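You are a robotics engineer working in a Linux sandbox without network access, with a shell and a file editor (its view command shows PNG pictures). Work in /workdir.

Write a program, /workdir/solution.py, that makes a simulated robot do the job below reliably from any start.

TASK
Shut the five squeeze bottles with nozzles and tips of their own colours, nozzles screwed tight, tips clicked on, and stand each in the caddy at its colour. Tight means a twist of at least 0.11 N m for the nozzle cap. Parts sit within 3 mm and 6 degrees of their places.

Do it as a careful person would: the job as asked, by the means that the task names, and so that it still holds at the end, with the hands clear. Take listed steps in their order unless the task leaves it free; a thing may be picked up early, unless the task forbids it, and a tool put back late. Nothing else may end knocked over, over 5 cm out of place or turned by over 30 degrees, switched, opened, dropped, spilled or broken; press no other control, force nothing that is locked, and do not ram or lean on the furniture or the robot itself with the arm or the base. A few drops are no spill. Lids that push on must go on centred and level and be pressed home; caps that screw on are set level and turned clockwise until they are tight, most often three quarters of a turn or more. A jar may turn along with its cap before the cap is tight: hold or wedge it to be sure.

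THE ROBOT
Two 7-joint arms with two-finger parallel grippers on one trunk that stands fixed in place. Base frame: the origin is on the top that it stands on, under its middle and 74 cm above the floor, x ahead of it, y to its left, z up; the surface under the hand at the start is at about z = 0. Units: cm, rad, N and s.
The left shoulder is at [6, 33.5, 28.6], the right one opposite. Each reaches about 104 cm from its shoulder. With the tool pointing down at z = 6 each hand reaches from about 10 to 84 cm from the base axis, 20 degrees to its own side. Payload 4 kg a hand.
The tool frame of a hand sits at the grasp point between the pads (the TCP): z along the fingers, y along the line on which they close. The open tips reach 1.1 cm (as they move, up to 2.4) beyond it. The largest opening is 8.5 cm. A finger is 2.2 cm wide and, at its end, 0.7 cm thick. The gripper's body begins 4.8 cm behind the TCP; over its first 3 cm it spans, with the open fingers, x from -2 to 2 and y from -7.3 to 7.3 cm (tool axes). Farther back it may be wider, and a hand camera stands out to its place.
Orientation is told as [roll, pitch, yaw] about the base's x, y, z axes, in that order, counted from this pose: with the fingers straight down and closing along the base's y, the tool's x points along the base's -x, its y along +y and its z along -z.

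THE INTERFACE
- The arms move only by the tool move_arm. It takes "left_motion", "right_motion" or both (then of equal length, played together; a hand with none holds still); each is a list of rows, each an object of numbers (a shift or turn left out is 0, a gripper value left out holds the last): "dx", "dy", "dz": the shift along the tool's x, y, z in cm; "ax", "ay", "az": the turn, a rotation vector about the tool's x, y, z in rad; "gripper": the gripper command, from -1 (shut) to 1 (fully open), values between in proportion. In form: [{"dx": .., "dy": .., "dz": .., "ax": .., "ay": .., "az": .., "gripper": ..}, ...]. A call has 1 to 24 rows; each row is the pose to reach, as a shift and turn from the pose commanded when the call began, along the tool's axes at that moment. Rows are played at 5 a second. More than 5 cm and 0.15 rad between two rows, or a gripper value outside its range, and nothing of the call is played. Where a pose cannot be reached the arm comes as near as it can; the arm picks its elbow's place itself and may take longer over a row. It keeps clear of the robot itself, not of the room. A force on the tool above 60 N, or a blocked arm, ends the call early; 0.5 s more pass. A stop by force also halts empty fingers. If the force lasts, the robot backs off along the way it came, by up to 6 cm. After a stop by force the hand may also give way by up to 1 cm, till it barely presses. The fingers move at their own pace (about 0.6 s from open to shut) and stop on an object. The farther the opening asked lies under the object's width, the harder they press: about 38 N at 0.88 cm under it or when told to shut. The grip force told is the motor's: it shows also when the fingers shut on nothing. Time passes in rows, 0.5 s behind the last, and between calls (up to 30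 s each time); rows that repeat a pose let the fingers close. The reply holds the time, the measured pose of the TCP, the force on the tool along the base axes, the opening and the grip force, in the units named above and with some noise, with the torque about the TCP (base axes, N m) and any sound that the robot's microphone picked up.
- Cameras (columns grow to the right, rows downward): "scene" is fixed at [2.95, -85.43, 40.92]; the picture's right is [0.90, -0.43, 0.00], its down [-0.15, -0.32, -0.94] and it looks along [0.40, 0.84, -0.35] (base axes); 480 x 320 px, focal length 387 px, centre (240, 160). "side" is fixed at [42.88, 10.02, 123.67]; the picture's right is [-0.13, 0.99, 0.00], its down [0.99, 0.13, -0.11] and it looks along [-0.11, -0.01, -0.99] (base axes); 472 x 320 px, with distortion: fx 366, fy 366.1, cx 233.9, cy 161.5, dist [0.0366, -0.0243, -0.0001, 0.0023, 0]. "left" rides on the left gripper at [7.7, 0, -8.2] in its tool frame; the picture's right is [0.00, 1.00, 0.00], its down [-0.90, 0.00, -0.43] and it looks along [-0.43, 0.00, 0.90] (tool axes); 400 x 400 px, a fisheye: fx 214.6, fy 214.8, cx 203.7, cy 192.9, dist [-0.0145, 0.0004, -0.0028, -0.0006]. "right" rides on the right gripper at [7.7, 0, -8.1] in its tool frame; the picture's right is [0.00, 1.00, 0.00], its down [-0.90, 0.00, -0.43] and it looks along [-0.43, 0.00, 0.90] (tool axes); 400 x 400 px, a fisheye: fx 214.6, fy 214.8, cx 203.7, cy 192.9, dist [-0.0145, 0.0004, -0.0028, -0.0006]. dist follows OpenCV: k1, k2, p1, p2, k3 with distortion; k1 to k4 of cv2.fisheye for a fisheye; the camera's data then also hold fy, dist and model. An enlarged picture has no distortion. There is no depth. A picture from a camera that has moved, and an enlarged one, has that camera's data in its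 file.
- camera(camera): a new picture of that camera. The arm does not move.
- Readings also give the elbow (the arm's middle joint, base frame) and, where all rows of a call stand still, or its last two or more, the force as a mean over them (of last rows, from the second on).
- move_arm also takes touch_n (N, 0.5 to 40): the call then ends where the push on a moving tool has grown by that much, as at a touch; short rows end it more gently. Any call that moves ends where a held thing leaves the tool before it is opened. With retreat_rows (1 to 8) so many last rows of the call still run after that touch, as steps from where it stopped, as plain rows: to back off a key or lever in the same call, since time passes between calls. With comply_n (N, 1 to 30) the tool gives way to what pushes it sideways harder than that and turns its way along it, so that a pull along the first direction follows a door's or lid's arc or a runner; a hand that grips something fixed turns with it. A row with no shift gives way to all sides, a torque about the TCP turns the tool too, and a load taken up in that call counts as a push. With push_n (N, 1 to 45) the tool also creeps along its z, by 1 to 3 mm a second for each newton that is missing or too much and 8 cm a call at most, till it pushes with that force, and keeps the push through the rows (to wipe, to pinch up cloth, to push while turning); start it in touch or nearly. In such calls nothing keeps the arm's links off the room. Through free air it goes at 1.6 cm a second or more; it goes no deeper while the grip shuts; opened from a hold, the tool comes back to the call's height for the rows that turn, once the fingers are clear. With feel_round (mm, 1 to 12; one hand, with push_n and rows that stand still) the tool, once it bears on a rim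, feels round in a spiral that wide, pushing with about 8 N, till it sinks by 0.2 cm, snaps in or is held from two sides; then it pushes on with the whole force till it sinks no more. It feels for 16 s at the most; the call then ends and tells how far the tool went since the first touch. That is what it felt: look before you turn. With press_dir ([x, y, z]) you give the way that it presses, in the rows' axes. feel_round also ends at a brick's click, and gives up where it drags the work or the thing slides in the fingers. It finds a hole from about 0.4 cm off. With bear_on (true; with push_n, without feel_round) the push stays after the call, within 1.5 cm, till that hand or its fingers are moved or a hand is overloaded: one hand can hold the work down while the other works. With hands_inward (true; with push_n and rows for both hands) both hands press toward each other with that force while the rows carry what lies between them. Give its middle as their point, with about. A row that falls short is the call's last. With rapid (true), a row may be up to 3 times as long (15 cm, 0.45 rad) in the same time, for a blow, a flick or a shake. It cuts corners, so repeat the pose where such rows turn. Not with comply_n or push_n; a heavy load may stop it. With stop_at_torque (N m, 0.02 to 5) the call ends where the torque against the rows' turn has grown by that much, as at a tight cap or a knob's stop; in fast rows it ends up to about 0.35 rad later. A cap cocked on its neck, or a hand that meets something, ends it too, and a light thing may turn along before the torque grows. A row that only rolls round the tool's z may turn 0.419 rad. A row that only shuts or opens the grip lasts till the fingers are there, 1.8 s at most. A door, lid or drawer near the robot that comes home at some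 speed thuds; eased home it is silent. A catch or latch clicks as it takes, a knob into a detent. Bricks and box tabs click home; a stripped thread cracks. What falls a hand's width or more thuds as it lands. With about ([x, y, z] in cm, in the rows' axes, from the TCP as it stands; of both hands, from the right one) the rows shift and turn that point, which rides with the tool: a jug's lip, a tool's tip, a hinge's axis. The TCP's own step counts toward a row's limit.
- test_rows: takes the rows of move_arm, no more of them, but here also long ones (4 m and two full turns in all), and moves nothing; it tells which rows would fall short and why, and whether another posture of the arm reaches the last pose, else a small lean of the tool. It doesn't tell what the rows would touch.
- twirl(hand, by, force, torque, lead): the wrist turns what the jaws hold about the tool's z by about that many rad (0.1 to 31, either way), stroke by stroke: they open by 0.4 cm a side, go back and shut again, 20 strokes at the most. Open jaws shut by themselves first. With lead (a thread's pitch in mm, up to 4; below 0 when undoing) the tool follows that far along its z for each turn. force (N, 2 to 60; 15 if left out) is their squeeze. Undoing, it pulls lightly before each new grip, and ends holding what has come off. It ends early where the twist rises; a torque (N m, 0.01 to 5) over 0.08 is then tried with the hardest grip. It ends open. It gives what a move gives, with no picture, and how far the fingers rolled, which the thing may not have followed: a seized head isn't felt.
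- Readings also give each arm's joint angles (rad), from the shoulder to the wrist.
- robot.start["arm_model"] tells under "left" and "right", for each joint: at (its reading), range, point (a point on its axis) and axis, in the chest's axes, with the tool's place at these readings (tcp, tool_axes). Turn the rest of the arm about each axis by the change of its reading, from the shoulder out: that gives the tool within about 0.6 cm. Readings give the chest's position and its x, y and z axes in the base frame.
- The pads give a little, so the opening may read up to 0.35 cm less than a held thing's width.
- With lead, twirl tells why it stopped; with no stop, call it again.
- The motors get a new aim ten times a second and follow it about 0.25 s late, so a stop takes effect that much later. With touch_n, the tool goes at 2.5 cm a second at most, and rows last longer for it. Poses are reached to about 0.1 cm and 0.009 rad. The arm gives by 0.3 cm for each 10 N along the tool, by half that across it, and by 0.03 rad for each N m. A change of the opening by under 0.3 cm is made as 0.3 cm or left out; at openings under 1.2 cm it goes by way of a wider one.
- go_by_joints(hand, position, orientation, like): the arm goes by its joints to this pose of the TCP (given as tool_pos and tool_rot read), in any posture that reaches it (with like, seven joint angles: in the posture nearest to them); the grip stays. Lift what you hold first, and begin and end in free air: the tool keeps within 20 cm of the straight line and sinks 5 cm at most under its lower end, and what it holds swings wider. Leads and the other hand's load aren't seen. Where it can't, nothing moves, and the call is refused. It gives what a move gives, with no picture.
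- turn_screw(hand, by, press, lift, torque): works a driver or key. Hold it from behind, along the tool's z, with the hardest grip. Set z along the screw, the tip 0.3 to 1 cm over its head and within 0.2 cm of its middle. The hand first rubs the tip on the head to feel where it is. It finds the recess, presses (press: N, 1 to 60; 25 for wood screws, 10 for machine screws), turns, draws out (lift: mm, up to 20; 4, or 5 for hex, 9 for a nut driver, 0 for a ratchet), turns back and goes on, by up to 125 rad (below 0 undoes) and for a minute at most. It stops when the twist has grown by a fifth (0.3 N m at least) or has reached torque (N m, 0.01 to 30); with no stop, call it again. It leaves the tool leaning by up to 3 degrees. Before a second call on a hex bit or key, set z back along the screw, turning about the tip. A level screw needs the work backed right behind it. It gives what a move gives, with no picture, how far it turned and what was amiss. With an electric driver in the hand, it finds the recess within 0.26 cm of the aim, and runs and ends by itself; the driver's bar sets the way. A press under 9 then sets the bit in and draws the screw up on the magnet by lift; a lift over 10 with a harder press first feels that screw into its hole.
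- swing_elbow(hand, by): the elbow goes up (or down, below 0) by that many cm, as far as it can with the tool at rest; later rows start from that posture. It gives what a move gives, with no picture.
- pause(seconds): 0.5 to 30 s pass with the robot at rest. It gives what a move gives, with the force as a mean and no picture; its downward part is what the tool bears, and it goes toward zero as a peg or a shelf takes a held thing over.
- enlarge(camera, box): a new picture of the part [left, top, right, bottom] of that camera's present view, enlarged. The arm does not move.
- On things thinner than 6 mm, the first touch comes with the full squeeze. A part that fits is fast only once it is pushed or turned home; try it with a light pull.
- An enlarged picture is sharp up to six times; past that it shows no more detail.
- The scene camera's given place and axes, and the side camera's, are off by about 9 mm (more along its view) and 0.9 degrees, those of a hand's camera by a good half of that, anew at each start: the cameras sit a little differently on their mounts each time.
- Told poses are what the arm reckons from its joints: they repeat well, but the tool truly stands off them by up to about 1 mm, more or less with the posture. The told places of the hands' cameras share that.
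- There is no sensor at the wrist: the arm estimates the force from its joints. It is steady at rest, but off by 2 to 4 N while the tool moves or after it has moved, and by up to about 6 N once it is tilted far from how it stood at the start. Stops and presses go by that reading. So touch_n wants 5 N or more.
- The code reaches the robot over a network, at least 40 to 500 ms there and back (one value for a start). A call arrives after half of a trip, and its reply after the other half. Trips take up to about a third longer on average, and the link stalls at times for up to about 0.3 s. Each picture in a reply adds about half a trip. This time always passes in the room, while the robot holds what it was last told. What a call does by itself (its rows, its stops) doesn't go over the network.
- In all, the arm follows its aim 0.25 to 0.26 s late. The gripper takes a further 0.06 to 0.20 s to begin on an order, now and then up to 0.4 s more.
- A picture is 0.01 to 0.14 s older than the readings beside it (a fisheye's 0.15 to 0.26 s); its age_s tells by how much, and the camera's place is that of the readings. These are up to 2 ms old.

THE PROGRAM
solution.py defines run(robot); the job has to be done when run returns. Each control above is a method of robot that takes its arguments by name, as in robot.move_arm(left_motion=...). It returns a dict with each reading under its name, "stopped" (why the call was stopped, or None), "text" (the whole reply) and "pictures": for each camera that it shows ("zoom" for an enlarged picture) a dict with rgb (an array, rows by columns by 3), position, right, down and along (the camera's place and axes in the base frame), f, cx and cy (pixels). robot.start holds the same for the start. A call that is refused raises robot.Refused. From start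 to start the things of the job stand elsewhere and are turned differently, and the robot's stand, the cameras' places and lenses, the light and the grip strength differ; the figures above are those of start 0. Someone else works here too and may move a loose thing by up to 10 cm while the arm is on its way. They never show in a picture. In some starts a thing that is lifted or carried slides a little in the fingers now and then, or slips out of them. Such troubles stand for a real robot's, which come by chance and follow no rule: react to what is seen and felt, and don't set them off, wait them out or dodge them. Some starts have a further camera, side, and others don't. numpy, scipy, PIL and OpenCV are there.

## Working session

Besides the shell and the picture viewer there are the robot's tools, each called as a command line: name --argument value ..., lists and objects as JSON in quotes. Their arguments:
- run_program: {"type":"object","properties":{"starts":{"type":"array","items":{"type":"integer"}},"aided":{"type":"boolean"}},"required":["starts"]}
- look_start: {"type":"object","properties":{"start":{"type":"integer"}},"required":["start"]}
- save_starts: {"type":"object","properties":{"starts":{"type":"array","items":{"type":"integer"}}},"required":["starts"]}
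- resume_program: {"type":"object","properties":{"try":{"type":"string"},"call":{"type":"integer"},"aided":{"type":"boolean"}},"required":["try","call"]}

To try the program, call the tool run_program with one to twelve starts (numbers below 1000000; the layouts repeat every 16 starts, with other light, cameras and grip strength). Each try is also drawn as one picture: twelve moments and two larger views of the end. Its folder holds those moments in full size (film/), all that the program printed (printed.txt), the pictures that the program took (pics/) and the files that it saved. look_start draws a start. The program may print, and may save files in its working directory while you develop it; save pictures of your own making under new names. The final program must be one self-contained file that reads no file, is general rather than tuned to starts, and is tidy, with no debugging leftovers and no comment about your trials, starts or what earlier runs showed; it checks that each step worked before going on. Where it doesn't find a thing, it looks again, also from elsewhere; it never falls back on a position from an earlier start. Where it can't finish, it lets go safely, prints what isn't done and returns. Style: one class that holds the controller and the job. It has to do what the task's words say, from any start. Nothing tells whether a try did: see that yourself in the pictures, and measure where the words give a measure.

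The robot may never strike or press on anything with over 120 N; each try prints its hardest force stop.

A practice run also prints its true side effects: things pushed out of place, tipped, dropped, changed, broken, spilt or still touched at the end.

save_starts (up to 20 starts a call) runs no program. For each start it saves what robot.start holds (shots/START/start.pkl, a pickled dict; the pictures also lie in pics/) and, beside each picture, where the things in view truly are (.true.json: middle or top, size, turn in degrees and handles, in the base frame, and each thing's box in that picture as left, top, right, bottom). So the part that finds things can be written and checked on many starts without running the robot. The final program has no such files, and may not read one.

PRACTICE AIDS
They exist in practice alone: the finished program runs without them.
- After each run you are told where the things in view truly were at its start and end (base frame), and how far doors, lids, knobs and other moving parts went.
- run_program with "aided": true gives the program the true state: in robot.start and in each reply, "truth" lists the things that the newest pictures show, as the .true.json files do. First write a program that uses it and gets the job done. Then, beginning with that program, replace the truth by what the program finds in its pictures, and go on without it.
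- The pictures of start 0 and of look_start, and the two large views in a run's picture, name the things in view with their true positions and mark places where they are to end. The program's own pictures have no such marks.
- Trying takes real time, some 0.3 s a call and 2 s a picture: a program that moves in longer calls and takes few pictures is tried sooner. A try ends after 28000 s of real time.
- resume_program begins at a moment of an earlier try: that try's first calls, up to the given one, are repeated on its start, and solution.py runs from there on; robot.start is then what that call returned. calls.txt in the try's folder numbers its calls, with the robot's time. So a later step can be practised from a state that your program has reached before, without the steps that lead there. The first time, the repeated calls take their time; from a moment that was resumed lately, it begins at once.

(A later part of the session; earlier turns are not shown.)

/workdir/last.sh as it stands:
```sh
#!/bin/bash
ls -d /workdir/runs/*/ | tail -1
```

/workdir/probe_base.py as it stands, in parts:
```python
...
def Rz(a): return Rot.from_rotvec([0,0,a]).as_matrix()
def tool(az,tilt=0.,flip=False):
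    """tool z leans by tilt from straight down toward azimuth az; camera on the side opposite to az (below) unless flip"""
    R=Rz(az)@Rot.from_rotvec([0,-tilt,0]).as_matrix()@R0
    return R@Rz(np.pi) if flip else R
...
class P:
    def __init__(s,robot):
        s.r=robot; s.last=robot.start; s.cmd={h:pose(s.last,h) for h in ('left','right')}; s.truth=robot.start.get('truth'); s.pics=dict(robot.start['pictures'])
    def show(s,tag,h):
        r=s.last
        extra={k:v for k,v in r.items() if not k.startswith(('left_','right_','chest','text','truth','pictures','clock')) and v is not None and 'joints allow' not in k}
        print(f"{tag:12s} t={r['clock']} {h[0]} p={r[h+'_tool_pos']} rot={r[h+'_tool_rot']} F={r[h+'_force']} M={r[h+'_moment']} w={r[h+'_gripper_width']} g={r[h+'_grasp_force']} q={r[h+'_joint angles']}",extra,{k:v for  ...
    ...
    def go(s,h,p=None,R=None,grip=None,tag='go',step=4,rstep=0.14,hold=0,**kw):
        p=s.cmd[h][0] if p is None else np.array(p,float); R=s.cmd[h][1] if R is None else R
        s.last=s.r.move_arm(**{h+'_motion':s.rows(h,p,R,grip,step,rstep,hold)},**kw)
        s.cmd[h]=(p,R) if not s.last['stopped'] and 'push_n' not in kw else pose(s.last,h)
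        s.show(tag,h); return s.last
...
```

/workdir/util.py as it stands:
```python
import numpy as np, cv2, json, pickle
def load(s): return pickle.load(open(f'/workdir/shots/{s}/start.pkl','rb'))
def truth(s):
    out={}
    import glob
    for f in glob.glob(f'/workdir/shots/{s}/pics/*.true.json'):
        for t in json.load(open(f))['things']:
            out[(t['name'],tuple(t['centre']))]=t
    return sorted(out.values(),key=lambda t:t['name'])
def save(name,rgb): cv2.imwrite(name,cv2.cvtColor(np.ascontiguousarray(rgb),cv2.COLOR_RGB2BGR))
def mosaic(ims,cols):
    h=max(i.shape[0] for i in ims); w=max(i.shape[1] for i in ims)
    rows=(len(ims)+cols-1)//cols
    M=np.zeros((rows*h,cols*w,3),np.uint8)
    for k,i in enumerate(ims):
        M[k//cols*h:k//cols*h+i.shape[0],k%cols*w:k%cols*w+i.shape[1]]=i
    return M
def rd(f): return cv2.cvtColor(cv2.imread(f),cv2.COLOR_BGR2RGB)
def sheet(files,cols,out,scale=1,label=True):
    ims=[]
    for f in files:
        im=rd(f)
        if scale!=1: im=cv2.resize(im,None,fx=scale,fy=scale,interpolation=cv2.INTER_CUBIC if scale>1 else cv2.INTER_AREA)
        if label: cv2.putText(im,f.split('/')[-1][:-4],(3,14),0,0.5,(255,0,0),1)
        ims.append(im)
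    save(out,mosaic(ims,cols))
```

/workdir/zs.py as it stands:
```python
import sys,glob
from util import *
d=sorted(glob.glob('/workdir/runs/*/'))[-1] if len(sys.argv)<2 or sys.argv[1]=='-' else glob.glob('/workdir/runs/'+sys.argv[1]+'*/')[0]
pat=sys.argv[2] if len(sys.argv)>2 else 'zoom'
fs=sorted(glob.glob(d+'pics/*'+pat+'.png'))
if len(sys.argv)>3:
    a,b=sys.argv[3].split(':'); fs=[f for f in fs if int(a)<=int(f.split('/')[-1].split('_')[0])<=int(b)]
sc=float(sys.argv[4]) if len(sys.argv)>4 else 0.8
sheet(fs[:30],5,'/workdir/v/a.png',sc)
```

run_program --starts '[0]' --aided true

```text
start 0: the program ran to its end; ended at 60 s after 36 calls; force stops 0; side effects: none; picture: runs/005_start0/film.png
truly, at the start (base frame, cm): bottle caddy middle [37.5, 9.9, 2.1], turned -85.0 degrees; squeeze bottle middle [40.8, 45.3, 6.4], turned 97.0 degrees; squeeze bottle middle [19.3, 63.0, 2.1], turned 59.0 degrees; squeeze bottle middle [40.6, 37.6, 6.4], turned 74.0 degrees; squeeze bottle middle [18.9, 24.1, 5.5], turned 79.0 degrees; squeeze bottle middle [29.8, 40.0, 6.4], turned -105.0 degrees; nozzle cap middle [45.6, -21.9, 2.3], turned 100.0 degrees; tip cap middle [42.0, -6.7, 0.6], turned 109.0 degrees; nozzle cap middle [35.1, -41.2, 1.4], turned -33.0 degrees; tip cap middle [46.5, 0.3, 0.7], turned -171.0 degrees; nozzle cap middle [39.8, -15.9, 2.3], turned 134.0 degrees; tip cap middle [25.8, -41.2, 0.7], turned -6.0 degrees; nozzle cap middle [43.5, -38.1, 1.4], turned -82.0 degrees; tip cap middle [56.4, -15.7, 0.7], turned -36.0 degrees; nozzle cap middle [27.9, 4.2, 1.4], turned -110.0 degrees; tip cap middle [56.0, -24.0, 0.7], turned 5.0 degrees
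truly, at the end (base frame, cm): bottle caddy middle [37.5, 9.9, 2.1], turned -85.0 degrees; squeeze bottle middle [40.8, 45.3, 6.4], turned 97.0 degrees; squeeze bottle middle [19.3, 63.0, 2.1], turned 59.0 degrees; squeeze bottle middle [40.6, 37.6, 6.4], turned 74.0 degrees; squeeze bottle middle [18.9, 24.1, 5.5], turned 79.0 degrees; squeeze bottle middle [24.0, -12.2, 6.4], turned -104.0 degrees; nozzle cap middle [46.0, -21.8, 2.3], turned 10.0 degrees; tip cap middle [42.0, -6.7, 0.6], turned 109.0 degrees; nozzle cap middle [35.1, -41.2, 1.4], turned -33.0 degrees; tip cap middle [46.5, 0.3, 0.7], turned -171.0 degrees; nozzle cap middle [39.5, -16.2, 2.3], turned -137.0 degrees; tip cap middle [25.8, -41.2, 0.7], turned -6.0 degrees; nozzle cap middle [43.5, -38.1, 1.4], turned -82.0 degrees; tip cap middle [56.4, -15.7, 0.7], turned -36.0 degrees; nozzle cap middle [24.0, -12.2, 13.2], turned -50.0 degrees; tip cap middle [56.0, -24.0, 0.7], turned 5.0 degrees
go_by_joints t=40.8 r p=[25.1, -13.28, 23.28] rot=[-2.862, 1.571, 2.552] F=[-0.2, 1.4, -0.7] M=[0.07, 0.11, -0.06] w=2.75 g=37.8 q=[-0.757, 1.302, -1.035, 2.016, -0.314, 1.182, 2.218] {} {}
go           t=42.5 r p=[24.97, -13.29, 13.29] rot=[-2.478, 1.571, 2.936] F=[1.5, -0.8, 0.3] M=[-0.02, -0.1, -0.02] w=2.75 g=37.6 q=[-0.716, 1.503, -0.892, 1.936, -0.166, 1.133, 2.309] {} {'right_mean force': [1.46, -0.54, -0.03]}
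   truth nozzle cap [24.0, -12.1, 14.0] -50.0 0 [12.0, 16.0]
go           t=46.6 r p=[25.03, -13.33, 12.47] rot=[2.531, 1.571, 1.66] F=[0.7, 1.3, 1.7] M=[0.11, -0.09, 0.16] w=2.75 g=38.1 q=[-0.714, 1.52, -0.881, 1.923, -0.155, 1.133, 2.318] {'stopped': "stopped in row 11 (right hand): the force on the tool changed by as much as was asked; the commanded pose now lies on the row's line, as far along as the tool got", 'stopped in row 11 (right hand)': "the force on the tool changed by as much as was asked; the commanded pose now lies on the row's line, as far along as the tool got"} {}
   truth nozzle cap [24.0, -12.2, 13.2] -50.0 0 [11.1, 15.2]
   truth squeeze bottle [24.0, -12.2, 6.4] -104.0 0 [0.9, 11.9]
go           t=49.2 r p=[25.03, -13.34, 12.46] rot=[2.508, 1.571, 1.637] F=[0.5, 1.0, 0.9] M=[0.0, -0.08, 0.15] w=4.51 g=0.1 q=[-0.714, 1.52, -0.881, 1.923, -0.155, 1.133, 2.318] {} {'right_mean force': [0.57, 0.92, 1.03]}
   truth nozzle cap [24.0, -12.2, 13.2] -50.0 0 [11.2, 15.2]
   truth squeeze bottle [24.0, -12.2, 6.4] -104.0 0 [0.9, 11.9]
go           t=51.9 r p=[28.77, -17.86, 14.47] rot=[2.594, 1.571, 1.724] F=[0.9, -0.5, 0.6] M=[0.0, -0.12, -0.14] w=4.51 g=0.0 q=[-0.768, 1.463, -0.897, 1.803, -0.155, 1.332, 2.278] {} {}
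   truth nozzle cap [24.0, -12.2, 13.2] -50.0 0 [11.2, 15.2]
   truth squeeze bottle [24.0, -12.2, 6.4] -104.0 0 [0.9, 11.9]
go           t=54.7 r p=[28.86, -17.92, 24.49] rot=[2.524, 1.571, 1.653] F=[0.0, -1.3, 1.3] M=[-0.26, 0.04, -0.31] w=4.51 g=0.1 q=[-0.815, 1.276, -1.031, 1.869, -0.288, 1.388, 2.173] {} {}
go_by_joints t=58.7 r p=[24.08, -12.07, 24.03] rot=[0.0, 0.002, -0.002] F=[0.3, -0.5, -1.8] M=[0.01, 0.13, -0.03] w=4.51 g=0.1 q=[0.033, 0.047, -0.84, 2.063, 0.038, 1.049, 2.25] {} {}
   truth nozzle cap [24.0, -12.2, 13.2] -50.0 0 [11.2, 15.2]
   truth squeeze bottle [24.0, -12.2, 6.4] -104.0 0 [0.9, 11.9]
```

```bash
cd /workdir; cut -c1-260 $(./last.sh)printed.txt | head -42; python3 zs.py
```

```text
go           t=3.2 l p=[29.82, 39.92, 20.85] rot=[-0.005, -0.003, 0.0] F=[-1.2, 0.3, 1.1] M=[-0.05, -0.19, 0.04] w=6.51 g=0.0 q=[-1.662, 0.284, -1.59, 2.196, 0.339, 0.976, 3.018] {} {}
go           t=4.8 l p=[29.82, 39.96, 9.42] rot=[-0.002, 0.0, 0.0] F=[-1.1, -0.3, -0.5] M=[0.1, -0.08, -0.07] w=6.51 g=0.1 q=[-1.061, 0.489, -1.011, 2.407, 0.773, 0.606, 2.573] {} {}
go           t=6.7 l p=[29.83, 39.97, 9.44] rot=[0.0, 0.0, 0.0] F=[-1.4, 0.0, 3.0] M=[0.07, -0.06, -0.05] w=4.0 g=36.9 q=[-1.061, 0.489, -1.011, 2.407, 0.773, 0.606, 2.573] {} {'left_mean force': [-1.16, -0.3, 2.16]}
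go           t=8.2 l p=[29.8, 39.95, 22.95] rot=[0.0, -0.001, 0.0] F=[-0.1, 0.3, 0.0] M=[-0.03, -0.03, -0.04] w=4.0 g=36.6 q=[-1.749, 0.319, -1.728, 2.149, 0.36, 1.072, 2.974] {} {}
go           t=11.9 l p=[24.0, -12.09, 21.99] rot=[0.0, 0.0, 0.0] F=[-0.7, 1.3, -0.4] M=[-0.19, -0.12, 0.02] w=4.0 g=37.3 q=[-1.433, -0.656, -2.162, 1.478, -0.553, 1.302, 2.463] {} {}
go           t=13.3 l p=[24.1, -12.07, 10.0] rot=[0.0, -0.001, 0.0] F=[0.1, 0.5, -1.2] M=[-0.07, 0.03, 0.07] w=4.0 g=37.2 q=[-1.475, -0.808, -2.257, 1.646, -0.709, 1.037, 2.588] {} {}
go           t=15.2 l p=[24.07, -12.1, 9.48] rot=[0.0, 0.0, 0.0] F=[-0.9, -0.3, 1.5] M=[-0.03, -0.07, 0.0] w=4.0 g=36.9 q=[-1.478, -0.817, -2.262, 1.651, -0.716, 1.026, 2.594] {'stopped': "stopped in row 6 (left hand): the force on the tool changed by as much 
go           t=16.9 l p=[24.07, -12.1, 9.47] rot=[0.0, 0.0, 0.0] F=[-0.7, -0.4, 0.9] M=[-0.02, -0.07, -0.02] w=6.01 g=0.1 q=[-1.478, -0.817, -2.262, 1.651, -0.716, 1.026, 2.594] {} {'left_mean force': [-0.71, -0.44, 0.97]}
go           t=18.6 l p=[23.99, -11.89, 25.02] rot=[-0.002, -0.001, 0.0] F=[-2.1, 0.2, -0.1] M=[0.0, -0.35, -0.07] w=6.01 g=0.1 q=[-1.419, -0.628, -2.128, 1.426, -0.534, 1.377, 2.445] {} {}
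go           t=23.0 l p=[34.97, 30.09, 29.95] rot=[-0.002, 0.002, 0.0] F=[-1.4, 0.6, 1.1] M=[-0.06, -0.24, -0.02] w=6.01 g=0.0 q=[-1.292, 0.063, -1.419, 1.878, 0.063, 1.257, 2.995] {} {}
   truth squeeze bottle [24.1, -12.1, 6.4] -105.0 0 [0.9, 11.9]
go           t=26.1 r p=[28.15, 4.88, 24.71] rot=[-0.002, 0.0, 1.227] F=[0.0, -0.8, 1.2] M=[0.09, 0.13, 0.0] w=4.51 g=0.1 q=[0.295, 0.74, -1.354, 1.583, 0.733, 1.419, 2.655] {} {}
go           t=28.6 r p=[28.25, 4.88, 6.92] rot=[0.0, 0.0, 1.222] F=[-0.8, -0.1, 1.2] M=[-0.04, -0.13, -0.04] w=4.51 g=0.0 q=[0.386, 0.967, -1.117, 1.831, 1.019, 1.054, 2.44] {} {}
go           t=30.4 r p=[28.21, 4.81, 2.9] rot=[0.0, 0.002, 1.223] F=[1.3, 1.1, 0.5] M=[-0.13, 0.27, 0.02] w=4.51 g=0.1 q=[0.417, 1.026, -1.047, 1.855, 1.1, 0.983, 2.386] {} {}
go           t=33.0 r p=[28.22, 4.82, 2.92] rot=[-0.001, 0.0, 1.223] F=[1.1, 0.7, 3.0] M=[-0.17, 0.28, 0.0] w=2.75 g=37.5 q=[0.417, 1.026, -1.047, 1.855, 1.1, 0.983, 2.386] {} {'right_mean force': [1.34, 0.97, 1.1]}
in hand [-1.308  0.089  1.52 ] [ 1.     0.001 -0.   ]
go           t=35.1 r p=[28.12, 4.84, 24.83] rot=[-0.001, 0.0, 1.223] F=[-0.3, 1.7, -1.0] M=[-0.18, -0.03, -0.03] w=2.75 g=37.7 q=[0.295, 0.737, -1.353, 1.581, 0.726, 1.417, 2.655] {} {}
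   truth nozzle cap [27.9, 4.2, 23.3] 153.0 90 [21.9, 24.7]
[0.001 0.001 1.   ]
go_by_joints t=40.8 r p=[25.1, -13.28, 23.28] rot=[-2.862, 1.571, 2.552] F=[-0.2, 1.4, -0.7] M=[0.07, 0.11, -0.06] w=2.75 g=37.8 q=[-0.757, 1.302, -1.035, 2.016, -0.314, 1.182, 2.218] {} {}
go           t=42.5 r p=[24.97, -13.29, 13.29] rot=[-2.478, 1.571, 2.936] F=[1.5, -0.8, 0.3] M=[-0.02, -0.1, -0.02] w=2.75 g=37.6 q=[-0.716, 1.503, -0.892, 1.936, -0.166, 1.133, 2.309] {} {'right_mean force': [1.46, -0.54, -0.03]}
   truth nozzle cap [24.0, -12.1, 14.0] -50.0 0 [12.0, 16.0]
go           t=46.6 r p=[25.03, -13.33, 12.47] rot=[2.531, 1.571, 1.66] F=[0.7, 1.3, 1.7] M=[0.11, -0.09, 0.16] w=2.75 g=38.1 q=[-0.714, 1.52, -0.881, 1.923, -0.155, 1.133, 2.318] {'stopped': "stopped in row 11 (right hand): the force on the tool changed by as
   truth nozzle cap [24.0, -12.2, 13.2] -50.0 0 [11.1, 15.2]
   truth squeeze bottle [24.0, -12.2, 6.4] -104.0 0 [0.9, 11.9]
go           t=49.2 r p=[25.03, -13.34, 12.46] rot=[2.508, 1.571, 1.637] F=[0.5, 1.0, 0.9] M=[0.0, -0.08, 0.15] w=4.51 g=0.1 q=[-0.714, 1.52, -0.881, 1.923, -0.155, 1.133, 2.318] {} {'right_mean force': [0.57, 0.92, 1.03]}
   truth nozzle cap [24.0, -12.2, 13.2] -50.0 0 [11.2, 15.2]
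   truth squeeze bottle [24.0, -12.2, 6.4] -104.0 0 [0.9, 11.9]
go           t=51.9 r p=[28.77, -17.86, 14.47] rot=[2.594, 1.571, 1.724] F=[0.9, -0.5, 0.6] M=[0.0, -0.12, -0.14] w=4.51 g=0.0 q=[-0.768, 1.463, -0.897, 1.803, -0.155, 1.332, 2.278] {} {}
   truth nozzle cap [24.0, -12.2, 13.2] -50.0 0 [11.2, 15.2]
   truth squeeze bottle [24.0, -12.2, 6.4] -104.0 0 [0.9, 11.9]
go           t=54.7 r p=[28.86, -17.92, 24.49] rot=[2.524, 1.571, 1.653] F=[0.0, -1.3, 1.3] M=[-0.26, 0.04, -0.31] w=4.51 g=0.1 q=[-0.815, 1.276, -1.031, 1.869, -0.288, 1.388, 2.173] {} {}
go_by_joints t=58.7 r p=[24.08, -12.07, 24.03] rot=[0.0, 0.002, -0.002] F=[0.3, -0.5, -1.8] M=[0.01, 0.13, -0.03] w=4.51 g=0.1 q=[0.033, 0.047, -0.84, 2.063, 0.038, 1.049, 2.25] {} {}
   truth nozzle cap [24.0, -12.2, 13.2] -50.0 0 [11.2, 15.2]
   truth squeeze bottle [24.0, -12.2, 6.4] -104.0 0 [0.9, 11.9]
```

View /workdir/v/a.png

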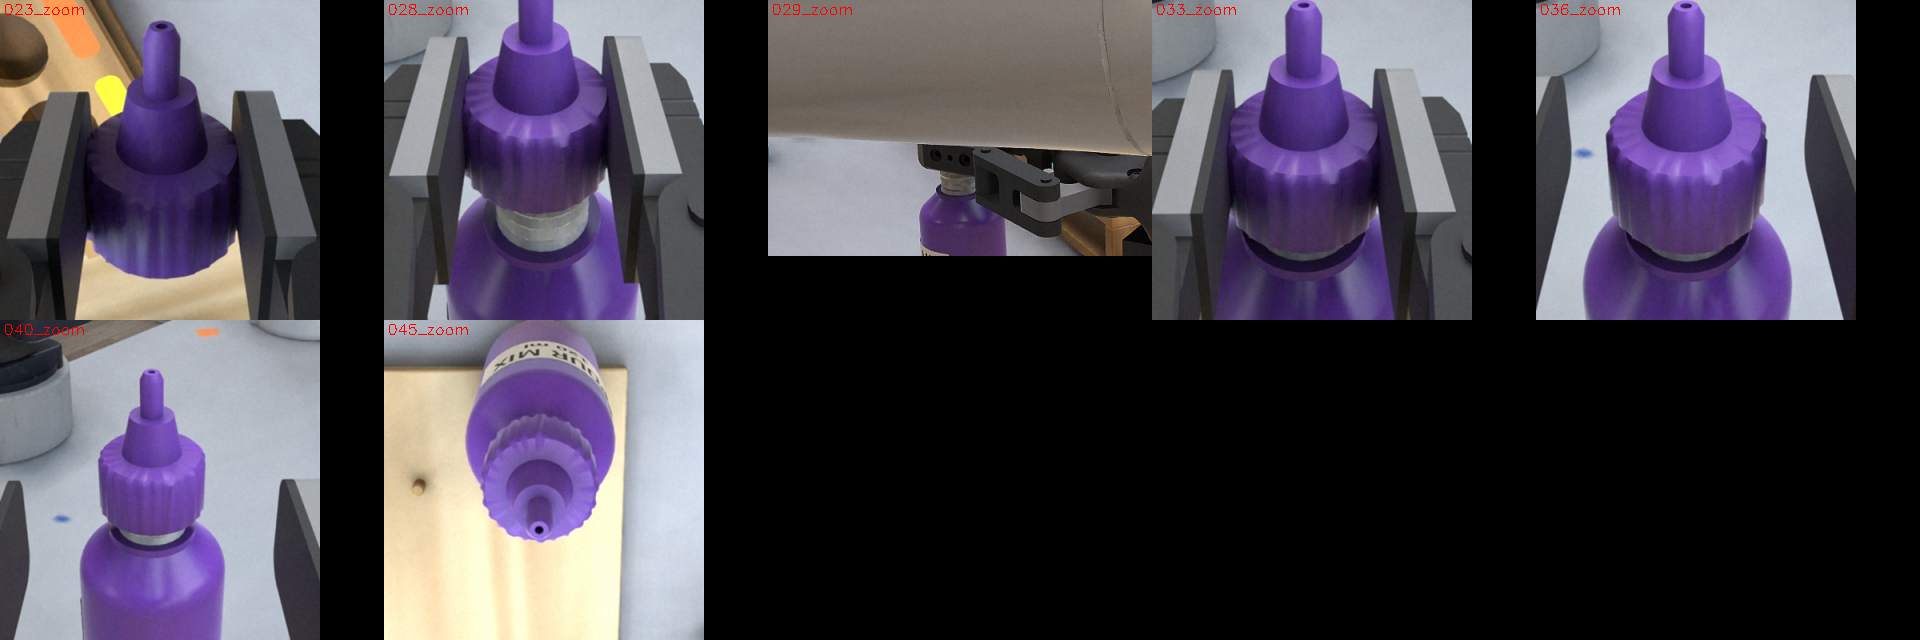

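```bash
cd /workdir; cat probe_base.py > solution.py; cat >> solution.py <<'EOF'
def run(robot):
    s=P(robot)
    S=np.array([24,-12.2,0.9])
    def tr():
        s.truth=s.last['truth']
        c=[t for t in s.truth if np.hypot(*(np.array(t['centre'])-S)[:2])<3]
        print('    ',[(t['name'][:6],t['centre'],t['yaw'],t['tilt'],t['foot_top_z']) for t in c])
    s.go('right',S+24*Z,tool(1.0))
    s.go('right',S+24*Z,tool(0.7))
    s.go('right',S+12.75*Z,hold=1,step=2)
    s.go('right',grip=0,hold=3); tr()
    for k in range(12):
        R=s.cmd['right'][1]@Rz(0.45)
        s.go('right',R=R,rstep=0.15,hold=2,push_n=10,tag='turn'); tr()
EOF
```

```text
(no output)
```

resume_program --try "runs/005_start0" --call 36 --aided true

```text
start 0: the program ran to its end; ended at 89 s after 16 calls; force stops 0; side effects: sq purple nozzle is still touched; picture: runs/006_start0/film.png
truly, at the start (base frame, cm): bottle caddy middle [37.5, 9.9, 2.1], turned -85.0 degrees; squeeze bottle middle [40.8, 45.3, 6.4], turned 97.0 degrees; squeeze bottle middle [19.3, 63.0, 2.1], turned 59.0 degrees; squeeze bottle middle [40.6, 37.6, 6.4], turned 74.0 degrees; squeeze bottle middle [18.9, 24.1, 5.5], turned 79.0 degrees; squeeze bottle middle [29.8, 40.0, 6.4], turned -105.0 degrees; nozzle cap middle [45.6, -21.9, 2.3], turned 100.0 degrees; tip cap middle [42.0, -6.7, 0.6], turned 109.0 degrees; nozzle cap middle [35.1, -41.2, 1.4], turned -33.0 degrees; tip cap middle [46.5, 0.3, 0.7], turned -171.0 degrees; nozzle cap middle [39.8, -15.9, 2.3], turned 134.0 degrees; tip cap middle [25.8, -41.2, 0.7], turned -6.0 degrees; nozzle cap middle [43.5, -38.1, 1.4], turned -82.0 degrees; tip cap middle [56.4, -15.7, 0.7], turned -36.0 degrees; nozzle cap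 middle [27.9, 4.2, 1.4], turned -110.0 degrees; tip cap middle [56.0, -24.0, 0.7], turned 5.0 degrees
truly, at the end (base frame, cm): bottle caddy middle [37.5, 9.9, 2.1], turned -85.0 degrees; squeeze bottle middle [40.8, 45.3, 6.4], turned 97.0 degrees; squeeze bottle middle [19.3, 63.0, 2.1], turned 59.0 degrees; squeeze bottle middle [40.6, 37.6, 6.4], turned 74.0 degrees; squeeze bottle middle [18.9, 24.1, 5.5], turned 79.0 degrees; squeeze bottle middle [24.1, -12.1, 6.4], turned -108.0 degrees; nozzle cap middle [46.0, -21.9, 2.3], turned 10.0 degrees; tip cap middle [42.0, -6.7, 0.6], turned 109.0 degrees; nozzle cap middle [35.1, -41.2, 1.4], turned -33.0 degrees; tip cap middle [46.5, 0.3, 0.7], turned -171.0 degrees; nozzle cap middle [39.6, -16.2, 2.3], turned -137.0 degrees; tip cap middle [25.8, -41.2, 0.7], turned -6.0 degrees; nozzle cap middle [43.5, -38.1, 1.4], turned -82.0 degrees; tip cap middle [56.4, -15.7, 0.7], turned -36.0 degrees; nozzle cap middle [24.1, -12.2, 12.9], turned 1.0 degrees; tip cap middle [56.0, -24.0, 0.7], turned 5.0 degrees
 -107.0, 0, [0.9, 11.9]), ('nozzle', [24.0, -12.2, 13.0], -179.0, 0, [11.0, 15.0])]
turn         t=78.5 r p=[24.05, -12.14, 13.51] rot=[0.002, 0.003, -1.998] F=[-1.2, 0.6, 8.6] M=[0.0, 0.02, 0.07] w=2.79 g=37.7 q=[0.524, 0.236, -0.387, 2.283, 0.15, 0.641, 0.122] {} {'right_mean force': [-1.19, 0.48, 9.87]}
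     [('squeez', [24.1, -12.2, 6.4], -107.0, 0, [0.9, 11.9]), ('nozzle', [24.0, -12.2, 13.0], 155.0, 0, [11.0, 15.0])]
turn         t=80.3 r p=[24.08, -12.15, 13.48] rot=[0.0, 0.005, -2.445] F=[1.6, -0.8, 10.3] M=[0.11, 0.52, -0.01] w=2.79 g=38.1 q=[0.607, 0.225, -0.286, 2.288, 0.108, 0.634, -0.276] {} {'right_mean force': [1.67, -0.59, 9.46]}
     [('squeez', [24.1, -12.2, 6.4], -108.0, 0, [0.9, 11.9]), ('nozzle', [24.0, -12.2, 13.0], 130.0, 0, [11.0, 15.0])]
turn         t=82.1 r p=[24.09, -12.16, 13.46] rot=[-0.002, 0.005, -2.892] F=[-1.2, -0.2, 11.8] M=[-0.19, 0.0, 0.05] w=2.79 g=38.0 q=[0.693, 0.218, -0.187, 2.292, 0.07, 0.63, -0.682] {} {'right_mean force': [-1.15, -0.1, 11.38]}
     [('squeez', [24.1, -12.2, 6.4], -108.0, 0, [0.9, 11.9]), ('nozzle', [24.0, -12.2, 13.0], 104.0, 0, [11.0, 15.0])]
turn         t=83.9 r p=[24.11, -12.16, 13.43] rot=[-0.005, 0.003, 2.938] F=[-1.2, 0.8, 10.6] M=[-0.26, 0.09, 0.04] w=2.79 g=37.9 q=[0.775, 0.215, -0.091, 2.295, 0.035, 0.628, -1.094] {} {'right_mean force': [-1.2, 0.73, 10.55]}
     [('squeez', [24.1, -12.2, 6.4], -108.0, 0, [0.9, 11.9]), ('nozzle', [24.1, -12.2, 13.0], 78.0, 0, [10.9, 15.0])]
turn         t=85.7 r p=[24.13, -12.18, 13.43] rot=[-0.005, 0.002, 2.489] F=[-1.6, -1.7, 9.9] M=[0.13, -0.1, 0.02] w=2.79 g=37.7 q=[0.855, 0.211, 0.005, 2.297, 0.0, 0.627, -1.504] {} {'right_mean force': [-1.79, -1.87, 10.96]}
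     [('squeez', [24.1, -12.1, 6.4], -108.0, 0, [0.9, 11.9]), ('nozzle', [24.1, -12.2, 12.9], 52.0, 0, [10.9, 14.9])]
turn         t=87.5 r p=[24.12, -12.18, 13.4] rot=[-0.007, 0.0, 2.035] F=[1.4, 0.2, 9.6] M=[-0.17, 0.46, 0.07] w=2.79 g=37.5 q=[0.937, 0.209, 0.099, 2.3, -0.031, 0.627, -1.922] {} {'right_mean force': [1.31, 0.43, 8.64]}
     [('squeez', [24.1, -12.1, 6.4], -108.0, 0, [0.9, 11.9]), ('nozzle', [24.1, -12.2, 12.9], 26.0, 0, [10.9, 14.9])]
turn         t=89.3 r p=[24.12, -12.18, 13.38] rot=[-0.005, -0.002, 1.586] F=[-1.3, -0.4, 11.3] M=[-0.15, 0.12, 0.1] w=2.79 g=37.9 q=[1.019, 0.209, 0.194, 2.304, -0.065, 0.627, -2.332] {} {'right_mean force': [-1.19, -0.3, 10.22]}
     [('squeez', [24.1, -12.1, 6.4], -108.0, 0, [0.9, 11.9]), ('nozzle', [24.1, -12.2, 12.9], 1.0, 0, [10.9, 14.9])]
```

```bash
cd /workdir; cut -c1-330 $(./last.sh)printed.txt | head -60
```

```text
go           t=62.3 r p=[24.07, -12.22, 24.94] rot=[-0.003, -0.003, 1.002] F=[0.7, 2.4, -0.4] M=[-0.3, 0.11, 0.03] w=4.51 g=0.2 q=[-0.515, 0.18, -1.51, 2.04, 0.206, 1.094, 3.056] {} {}
go           t=63.6 r p=[24.04, -12.24, 24.93] rot=[-0.003, -0.002, 0.705] F=[-0.1, 0.2, 0.7] M=[-0.01, 0.05, -0.02] w=4.51 g=0.0 q=[-0.504, 0.225, -1.545, 2.039, 0.257, 1.11, 2.69] {} {}
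go           t=65.8 r p=[24.05, -12.23, 13.65] rot=[-0.004, 0.0, 0.704] F=[-0.6, 0.9, 0.9] M=[-0.14, 0.02, 0.08] w=4.51 g=0.1 q=[-0.007, 0.422, -1.105, 2.267, 0.567, 0.761, 2.353] {} {}
go           t=67.7 r p=[24.06, -12.24, 13.66] rot=[-0.005, -0.002, 0.704] F=[-0.5, 0.9, 1.0] M=[-0.19, 0.0, 0.11] w=2.79 g=38.2 q=[-0.007, 0.421, -1.105, 2.267, 0.567, 0.761, 2.351] {} {'right_mean force': [-0.52, 0.88, 0.97]}
     [('squeez', [24.1, -12.2, 6.4], -104.0, 0, [0.9, 11.9]), ('nozzle', [24.1, -12.3, 13.2], -50.0, 0, [11.2, 15.2])]
turn         t=69.5 r p=[24.06, -12.16, 13.61] rot=[-0.001, -0.002, 0.254] F=[-0.5, -1.6, 12.2] M=[0.0, -0.01, 0.1] w=2.79 g=37.8 q=[0.07, 0.367, -0.977, 2.267, 0.471, 0.719, 2.016] {} {'right_mean force': [-0.46, -1.97, 10.47]}
     [('squeez', [24.1, -12.2, 6.4], -107.0, 0, [0.9, 11.9]), ('nozzle', [24.1, -12.2, 13.1], -76.0, 0, [11.1, 15.1])]
turn         t=71.3 r p=[24.02, -12.13, 13.59] rot=[-0.002, -0.005, -0.194] F=[-1.6, 0.9, 9.5] M=[-0.19, 0.0, 0.15] w=2.79 g=37.8 q=[0.166, 0.323, -0.846, 2.271, 0.391, 0.691, 1.655] {} {'right_mean force': [-1.4, 1.08, 9.52]}
     [('squeez', [24.1, -12.2, 6.4], -107.0, 0, [0.9, 11.9]), ('nozzle', [24.0, -12.2, 13.1], -101.0, 0, [11.1, 15.1])]
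turn         t=73.1 r p=[24.02, -12.12, 13.56] rot=[0.0, -0.003, -0.651] F=[0.4, -0.2, 8.4] M=[0.08, 0.17, 0.05] w=2.79 g=37.7 q=[0.257, 0.291, -0.723, 2.272, 0.316, 0.672, 1.283] {} {'right_mean force': [0.46, -0.34, 8.26]}
     [('squeez', [24.1, -12.2, 6.4], -107.0, 0, [0.9, 11.9]), ('nozzle', [24.0, -12.2, 13.1], -127.0, 0, [11.1, 15.1])]
turn         t=74.9 r p=[24.01, -12.11, 13.55] rot=[0.002, -0.004, -1.095] F=[-1.2, -1.0, 11.1] M=[0.04, 0.04, 0.06] w=2.79 g=37.6 q=[0.351, 0.267, -0.606, 2.276, 0.257, 0.66, 0.904] {} {'right_mean force': [-1.2, -0.61, 9.77]}
     [('squeez', [24.1, -12.2, 6.4], -107.0, 0, [0.9, 11.9]), ('nozzle', [24.0, -12.2, 13.1], -153.0, 0, [11.0, 15.1])]
turn         t=76.7 r p=[24.05, -12.12, 13.53] rot=[0.002, 0.0, -1.546] F=[-0.1, 2.3, 8.2] M=[-0.23, 0.13, 0.0] w=2.79 g=37.4 q=[0.436, 0.251, -0.494, 2.278, 0.197, 0.651, 0.52] {} {'right_mean force': [-0.41, 2.02, 9.16]}
     [('squeez', [24.1, -12.2, 6.4], -107.0, 0, [0.9, 11.9]), ('nozzle', [24.0, -12.2, 13.0], -179.0, 0, [11.0, 15.0])]
turn         t=78.5 r p=[24.05, -12.14, 13.51] rot=[0.002, 0.003, -1.998] F=[-1.2, 0.6, 8.6] M=[0.0, 0.02, 0.07] w=2.79 g=37.7 q=[0.524, 0.236, -0.387, 2.283, 0.15, 0.641, 0.122] {} {'right_mean force': [-1.19, 0.48, 9.87]}
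     [('squeez', [24.1, -12.2, 6.4], -107.0, 0, [0.9, 11.9]), ('nozzle', [24.0, -12.2, 13.0], 155.0, 0, [11.0, 15.0])]
turn         t=80.3 r p=[24.08, -12.15, 13.48] rot=[0.0, 0.005, -2.445] F=[1.6, -0.8, 10.3] M=[0.11, 0.52, -0.01] w=2.79 g=38.1 q=[0.607, 0.225, -0.286, 2.288, 0.108, 0.634, -0.276] {} {'right_mean force': [1.67, -0.59, 9.46]}
     [('squeez', [24.1, -12.2, 6.4], -108.0, 0, [0.9, 11.9]), ('nozzle', [24.0, -12.2, 13.0], 130.0, 0, [11.0, 15.0])]
turn         t=82.1 r p=[24.09, -12.16, 13.46] rot=[-0.002, 0.005, -2.892] F=[-1.2, -0.2, 11.8] M=[-0.19, 0.0, 0.05] w=2.79 g=38.0 q=[0.693, 0.218, -0.187, 2.292, 0.07, 0.63, -0.682] {} {'right_mean force': [-1.15, -0.1, 11.38]}
     [('squeez', [24.1, -12.2, 6.4], -108.0, 0, [0.9, 11.9]), ('nozzle', [24.0, -12.2, 13.0], 104.0, 0, [11.0, 15.0])]
turn         t=83.9 r p=[24.11, -12.16, 13.43] rot=[-0.005, 0.003, 2.938] F=[-1.2, 0.8, 10.6] M=[-0.26, 0.09, 0.04] w=2.79 g=37.9 q=[0.775, 0.215, -0.091, 2.295, 0.035, 0.628, -1.094] {} {'right_mean force': [-1.2, 0.73, 10.55]}
     [('squeez', [24.1, -12.2, 6.4], -108.0, 0, [0.9, 11.9]), ('nozzle', [24.1, -12.2, 13.0], 78.0, 0, [10.9, 15.0])]
turn         t=85.7 r p=[24.13, -12.18, 13.43] rot=[-0.005, 0.002, 2.489] F=[-1.6, -1.7, 9.9] M=[0.13, -0.1, 0.02] w=2.79 g=37.7 q=[0.855, 0.211, 0.005, 2.297, 0.0, 0.627, -1.504] {} {'right_mean force': [-1.79, -1.87, 10.96]}
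     [('squeez', [24.1, -12.1, 6.4], -108.0, 0, [0.9, 11.9]), ('nozzle', [24.1, -12.2, 12.9], 52.0, 0, [10.9, 14.9])]
turn         t=87.5 r p=[24.12, -12.18, 13.4] rot=[-0.007, 0.0, 2.035] F=[1.4, 0.2, 9.6] M=[-0.17, 0.46, 0.07] w=2.79 g=37.5 q=[0.937, 0.209, 0.099, 2.3, -0.031, 0.627, -1.922] {} {'right_mean force': [1.31, 0.43, 8.64]}
     [('squeez', [24.1, -12.1, 6.4], -108.0, 0, [0.9, 11.9]), ('nozzle', [24.1, -12.2, 12.9], 26.0, 0, [10.9, 14.9])]
turn         t=89.3 r p=[24.12, -12.18, 13.38] rot=[-0.005, -0.002, 1.586] F=[-1.3, -0.4, 11.3] M=[-0.15, 0.12, 0.1] w=2.79 g=37.9 q=[1.019, 0.209, 0.194, 2.304, -0.065, 0.627, -2.332] {} {'right_mean force': [-1.19, -0.3, 10.22]}
     [('squeez', [24.1, -12.1, 6.4], -108.0, 0, [0.9, 11.9]), ('nozzle', [24.1, -12.2, 12.9], 1.0, 0, [10.9, 14.9])]
```

```bash
cd /workdir; cat >> probe_base.py <<'EOF'
_log=open('log.txt','w')
def print(*a):
    _log.write(' '.join(map(str,a)).replace("the force on the tool changed by as much as was asked; the commanded pose now lies on the row's line, as far along as the tool got",'TOUCH')+'\n'); _log.flush()
def _show(s,tag,h):
    r=s.last
    extra={k:v for k,v in r.items() if not k.startswith(('left_','right_','chest','text','truth','pictures','clock','stopped in')) and v is not None and 'joints allow' not in k}
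    print(f"{tag} t={r['clock']} {h[0]} p={r[h+'_tool_pos']} rot={r[h+'_tool_rot']} F={r[h+'_force']} M={r[h+'_moment']} w={r[h+'_gripper_width']} g={r[h+'_grasp_force']}",extra or '')
P.show=_show
def _tr(s,S):
    c=[t for t in s.last['truth'] if np.hypot(*(np.array(t['centre'])-S)[:2])<3]
    print('    ',*[(t['name'][:3],t['centre'],t['yaw'],t['tilt']) for t in c])
P.tr=_tr
EOF
cat probe_base.py > solution.py; cat >> solution.py <<'EOF'
def run(robot):
    s=P(robot)
    S=np.array([24.1,-12.15,0.9])
    s.go('right',grip=4,hold=2)
    s.go('right',S+12.55*Z)
    for k in range(3): s.go('right',R=s.cmd['right'][1]@Rz(-1.5),rstep=0.4)
    s.go('right',grip=0,hold=3); s.tr(S)
    for k in range(14):
        R=s.cmd['right'][1]@Rz(0.3)
        s.go('right',R=R,rstep=0.1,hold=2,push_n=10 if k<9 else 30,tag='turn'); s.tr(S)
    s.go('right',grip=4,hold=2); s.tr(S)
    s.go('right',S+24*Z)
EOF
```

```text
(no output)
```

resume_program --try "runs/006_start0" --call 52 --aided true

```text
start 0: the program ran to its end; ended at 129 s after 22 calls; force stops 0; side effects: none; picture: runs/007_start0/film.png
truly, at the start (base frame, cm): bottle caddy middle [37.5, 9.9, 2.1], turned -85.0 degrees; squeeze bottle middle [40.8, 45.3, 6.4], turned 97.0 degrees; squeeze bottle middle [19.3, 63.0, 2.1], turned 59.0 degrees; squeeze bottle middle [40.6, 37.6, 6.4], turned 74.0 degrees; squeeze bottle middle [18.9, 24.1, 5.5], turned 79.0 degrees; squeeze bottle middle [29.8, 40.0, 6.4], turned -105.0 degrees; nozzle cap middle [45.6, -21.9, 2.3], turned 100.0 degrees; tip cap middle [42.0, -6.7, 0.6], turned 109.0 degrees; nozzle cap middle [35.1, -41.2, 1.4], turned -33.0 degrees; tip cap middle [46.5, 0.3, 0.7], turned -171.0 degrees; nozzle cap middle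 [39.8, -15.9, 2.3], turned 134.0 degrees; tip cap middle [25.8, -41.2, 0.7], turned -6.0 degrees; nozzle cap middle [43.5, -38.1, 1.4], turned -82.0 degrees; tip cap middle [56.4, -15.7, 0.7], turned -36.0 degrees; nozzle cap middle [27.9, 4.2, 1.4], turned -110.0 degrees; tip cap middle [56.0, -24.0, 0.7], turned 5.0 degrees
truly, at the end (base frame, cm): bottle caddy middle [37.5, 9.9, 2.1], turned -85.0 degrees; squeeze bottle middle [40.8, 45.3, 6.4], turned 97.0 degrees; squeeze bottle middle [19.3, 63.0, 2.1], turned 59.0 degrees; squeeze bottle middle [40.6, 37.6, 6.4], turned 74.0 degrees; squeeze bottle middle [18.9, 24.1, 5.5], turned 79.0 degrees; squeeze bottle middle [24.4, -11.8, 6.4], turned -148.0 degrees; nozzle cap middle [46.0, -21.9, 2.3], turned 10.0 degrees; tip cap middle [42.0, -6.7, 0.6], turned 109.0 degrees; nozzle cap middle [35.1, -41.2, 1.4], turned -33.0 degrees; tip cap middle [46.5, 0.3, 0.7], turned -171.0 degrees; nozzle cap middle [39.6, -16.2, 2.3], turned -137.0 degrees; tip cap middle [25.8, -41.2, 0.7], turned -6.0 degrees; nozzle cap middle [43.5, -38.1, 1.4], turned -82.0 degrees; tip cap middle [56.4, -15.7, 0.7], turned -36.0 degrees; nozzle cap middle [24.4, -11.8, 12.7], turned 119.0 degrees; tip cap middle [56.0, -24.0, 0.7], turned 5.0 degrees
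```

```bash
cd /workdir; cut -c1-330 $(./last.sh)log.txt | head -60; tail -3 $(./last.sh)calls.txt
```

```text
go t=91.3 r p=[24.07, -12.16, 13.39] rot=[-0.005, -0.002, 1.586] F=[-0.7, 0.8, 0.5] M=[-0.14, 0.06, 0.13] w=4.0 g=0.1 
go t=92.2 r p=[24.02, -12.3, 13.08] rot=[-0.004, 0.0, 1.586] F=[0.3, 3.2, 1.6] M=[-0.39, 0.2, 0.13] w=4.0 g=0.0 
go t=94.1 r p=[24.08, -12.23, 13.09] rot=[-0.002, 0.002, 3.091] F=[-0.6, 0.8, 0.3] M=[-0.2, -0.01, 0.02] w=4.0 g=0.1 
go t=95.9 r p=[24.07, -12.2, 13.13] rot=[0.0, 0.002, -1.693] F=[-0.7, 1.4, 0.1] M=[-0.17, -0.01, 0.04] w=4.0 g=0.1 
go t=98.0 r p=[24.06, -12.26, 13.1] rot=[0.0, 0.002, -0.192] F=[-1.0, -0.1, -0.8] M=[-0.02, -0.08, 0.01] w=4.0 g=0.0 
go t=99.9 r p=[24.05, -12.25, 13.1] rot=[0.0, 0.0, -0.196] F=[-1.3, -0.1, 0.0] M=[-0.03, -0.17, -0.01] w=2.75 g=37.7 
     ('squ', [24.1, -12.2, 6.4], -108.0, 1) ('noz', [24.1, -12.3, 12.9], 1.0, 1)
turn t=101.7 r p=[23.97, -12.13, 13.03] rot=[0.002, -0.005, -0.494] F=[1.0, 0.0, 10.0] M=[-0.05, 0.23, 0.1] w=2.75 g=37.7 
     ('squ', [24.1, -12.1, 6.4], -109.0, 1) ('noz', [24.0, -12.1, 12.9], -17.0, 1)
turn t=103.6 r p=[24.01, -12.14, 13.02] rot=[0.002, -0.002, -0.799] F=[0.7, 0.1, 10.0] M=[-0.1, 0.12, 0.11] w=2.75 g=37.6 
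     ('squ', [24.1, -12.2, 6.4], -109.0, 0) ('noz', [24.0, -12.2, 12.9], -34.0, 0)
turn t=105.3 r p=[24.08, -12.11, 13.03] rot=[0.002, 0.002, -1.096] F=[-1.4, 0.1, 9.0] M=[-0.14, 0.03, 0.02] w=2.75 g=37.4 
     ('squ', [24.1, -12.1, 6.4], -109.0, 0) ('noz', [24.1, -12.2, 12.8], -51.0, 0)
turn t=107.1 r p=[24.03, -12.09, 13.01] rot=[0.007, 0.0, -1.396] F=[0.0, -0.8, 11.7] M=[-0.02, 0.11, 0.09] w=2.75 g=37.7 
     ('squ', [24.1, -12.1, 6.4], -110.0, 1) ('noz', [24.0, -12.1, 12.8], -68.0, 1)
turn t=109.0 r p=[24.08, -12.08, 12.99] rot=[0.004, 0.002, -1.695] F=[1.3, 0.2, 11.8] M=[-0.14, 0.27, 0.04] w=2.75 g=37.6 
     ('squ', [24.1, -12.1, 6.4], -110.0, 0) ('noz', [24.0, -12.1, 12.8], -85.0, 0)
turn t=110.8 r p=[24.05, -12.08, 12.98] rot=[0.007, 0.005, -1.997] F=[-0.2, 0.2, 11.5] M=[-0.1, 0.02, 0.06] w=2.75 g=37.7 
     ('squ', [24.1, -12.1, 6.4], -110.0, 1) ('noz', [24.0, -12.1, 12.8], -103.0, 1)
turn t=112.7 r p=[24.1, -12.09, 12.96] rot=[0.004, 0.005, -2.293] F=[0.5, -0.6, 8.7] M=[-0.07, 0.23, -0.01] w=2.75 g=37.9 
     ('squ', [24.1, -12.1, 6.4], -110.0, 0) ('noz', [24.0, -12.1, 12.8], -120.0, 0)
turn t=114.5 r p=[24.1, -12.11, 12.94] rot=[0.0, 0.007, -2.597] F=[0.4, 2.0, 9.1] M=[-0.31, 0.16, 0.01] w=2.75 g=37.6 
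     ('squ', [24.1, -12.1, 6.4], -110.0, 0) ('noz', [24.0, -12.1, 12.8], -137.0, 0)
turn t=116.2 r p=[24.09, -12.11, 12.93] rot=[0.0, 0.009, -2.894] F=[-0.5, 0.3, 7.4] M=[-0.19, 0.14, 0.05] w=2.75 g=38.2 
     ('squ', [24.1, -12.1, 6.4], -110.0, 0) ('noz', [24.0, -12.1, 12.8], -154.0, 0)
turn t=118.0 r p=[24.15, -12.09, 12.57] rot=[0.0, 0.007, 3.085] F=[-0.3, -3.1, 28.8] M=[-0.16, 0.14, 0.12] w=2.75 g=37.9 
     ('squ', [24.1, -12.1, 6.4], -111.0, 0) ('noz', [24.1, -12.1, 12.7], -172.0, 0)
turn t=119.7 r p=[24.2, -12.02, 12.53] rot=[-0.005, 0.007, 2.794] F=[-0.6, -0.3, 30.9] M=[-0.34, 0.22, 0.1] w=2.75 g=38.4 
     ('squ', [24.2, -12.0, 6.4], -118.0, 0) ('noz', [24.1, -12.0, 12.7], 171.0, 0)
turn t=121.4 r p=[24.25, -11.9, 12.53] rot=[-0.009, 0.007, 2.491] F=[0.0, -2.2, 30.7] M=[0.18, 0.07, 0.17] w=2.75 g=38.1 
     ('squ', [24.2, -11.9, 6.4], -133.0, 0) ('noz', [24.2, -11.9, 12.7], 153.0, 0)
turn t=123.2 r p=[24.26, -11.88, 12.52] rot=[-0.01, 0.007, 2.19] F=[0.6, 0.0, 30.1] M=[-0.15, 0.07, 0.11] w=2.75 g=38.1 
     ('squ', [24.3, -11.8, 6.4], -142.0, 1) ('noz', [24.2, -11.9, 12.7], 136.0, 0)
turn t=125.1 r p=[24.28, -11.89, 12.51] rot=[-0.012, 0.002, 1.89] F=[1.1, -1.3, 30.2] M=[-0.16, 0.16, 0.13] w=2.75 g=37.2 
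     ('squ', [24.3, -11.8, 6.4], -147.0, 1) ('noz', [24.2, -11.8, 12.7], 119.0, 1)
go t=127.6 r p=[24.3, -11.86, 12.55] rot=[-0.012, 0.002, 1.89] F=[0.7, 0.1, -1.3] M=[0.06, 0.06, 0.02] w=4.05 g=0.1 
     ('squ', [24.4, -11.8, 6.4], -148.0, 0) ('noz', [24.4, -11.8, 12.7], 119.0, 0)
go t=129.1 r p=[23.96, -12.44, 23.73] rot=[-0.002, 0.002, 1.89] F=[0.3, 2.5, -0.8] M=[-0.34, 0.08, 0.03] w=4.05 g=0.0 
72 125.1 s move_arm
73 127.6 s move_arm
74 129.1 s move_arm
```

```bash
cd /workdir; cat > k1.py <<'EOF'
from util import *
from scipy.spatial.transform import Rotation as Rot
np.set_printoptions(precision=3,suppress=True,linewidth=200)
for s in (0,4,9):
  st=load(s)
  for h in ('left','right'):
    m=st['arm_model'][h]
    pts=np.array(m['point'])+st['chest position']; ax=np.array(m['axis']); tcp=np.array(m['tcp'])+st['chest position']; T=np.array(m['tool_axes'])
    for i in range(7):
        R=Rot.from_rotvec(-ax[i]/np.linalg.norm(ax[i])*m['at'][i]).as_matrix()
        pts[i+1:]=(pts[i+1:]-pts[i])@R.T+pts[i]; ax[i+1:]=ax[i+1:]@R.T; tcp=R@(tcp-pts[i])+pts[i]; T=T@R.T
    print(s,h); print(np.c_[pts,ax]) if s==0 else print(pts[[1,3,5]].ravel()); print(tcp,T.ravel())
EOF
python3 k1.py; python3 -c "
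from util import *
for g in range(1):
    ims=[cv2.resize(load(s)['pictures']['scene']['rgb'],None,fx=1.3,fy=1.3,interpolation=cv2.INTER_CUBIC) for s in (4,5,7,8,9,11,13,14,15)]
    save(f'v/a.png',mosaic(ims,3))
"
```

```text
0 left
[[  5.99   33.     15.75    0.      0.     -1.   ]
 [  5.994  33.541  28.58   -0.      1.      0.   ]
 [  5.989  34.173  49.624   0.     -0.      1.   ]
 [  5.991  33.54   70.656  -0.      1.     -0.   ]
 [  5.991  32.901  91.493  -0.      0.      1.   ]
 [  5.983  32.882 102.092  -0.      1.      0.   ]
 [  5.99   32.865 118.842   0.     -0.      1.   ]]
[  5.997  32.864 133.042] [-1.  0.  0. -0. -1. -0.  0. -0.  1.]
0 right
[[  5.99  -33.     15.75    0.      0.      1.   ]
 [  5.991 -33.533  28.58    0.      1.      0.   ]
 [  5.988 -34.176  49.623   0.      0.     -1.   ]
 [  5.992 -33.537  70.662  -0.      1.     -0.   ]
 [  5.989 -32.896  91.504   0.     -0.     -1.   ]
 [  5.995 -32.879 102.099  -0.      1.     -0.   ]
 [  6.    -32.863 118.839   0.     -0.     -1.   ]]
[  5.998 -32.86  133.049] [-1. -0. -0.  0. -1.  0. -0.  0.  1.]
4 left
[  6.003  33.532  28.57    6.003  33.532  70.645   6.003  32.872 102.077]
[  6.006  32.869 133.027] [-1. -0.  0.  0. -1.  0.  0.  0.  1.]
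4 right
[  5.994 -33.547  28.57    5.997 -33.544  70.649   5.99  -32.892 102.082]
[  5.999 -32.868 133.032] [-1. -0. -0.  0. -1.  0. -0.  0.  1.]
9 left
[  5.979  33.532  28.59    5.979  33.529  70.667   5.973  32.876 102.098]
[  5.976  32.858 133.048] [-1.  0.  0. -0. -1.  0.  0.  0.  1.]
9 right
[  5.984 -33.551  28.59    5.983 -33.544  70.668   5.979 -32.894 102.097]
[  5.972 -32.874 133.047] [-1. -0. -0.  0. -1. -0. -0. -0.  1.]
```

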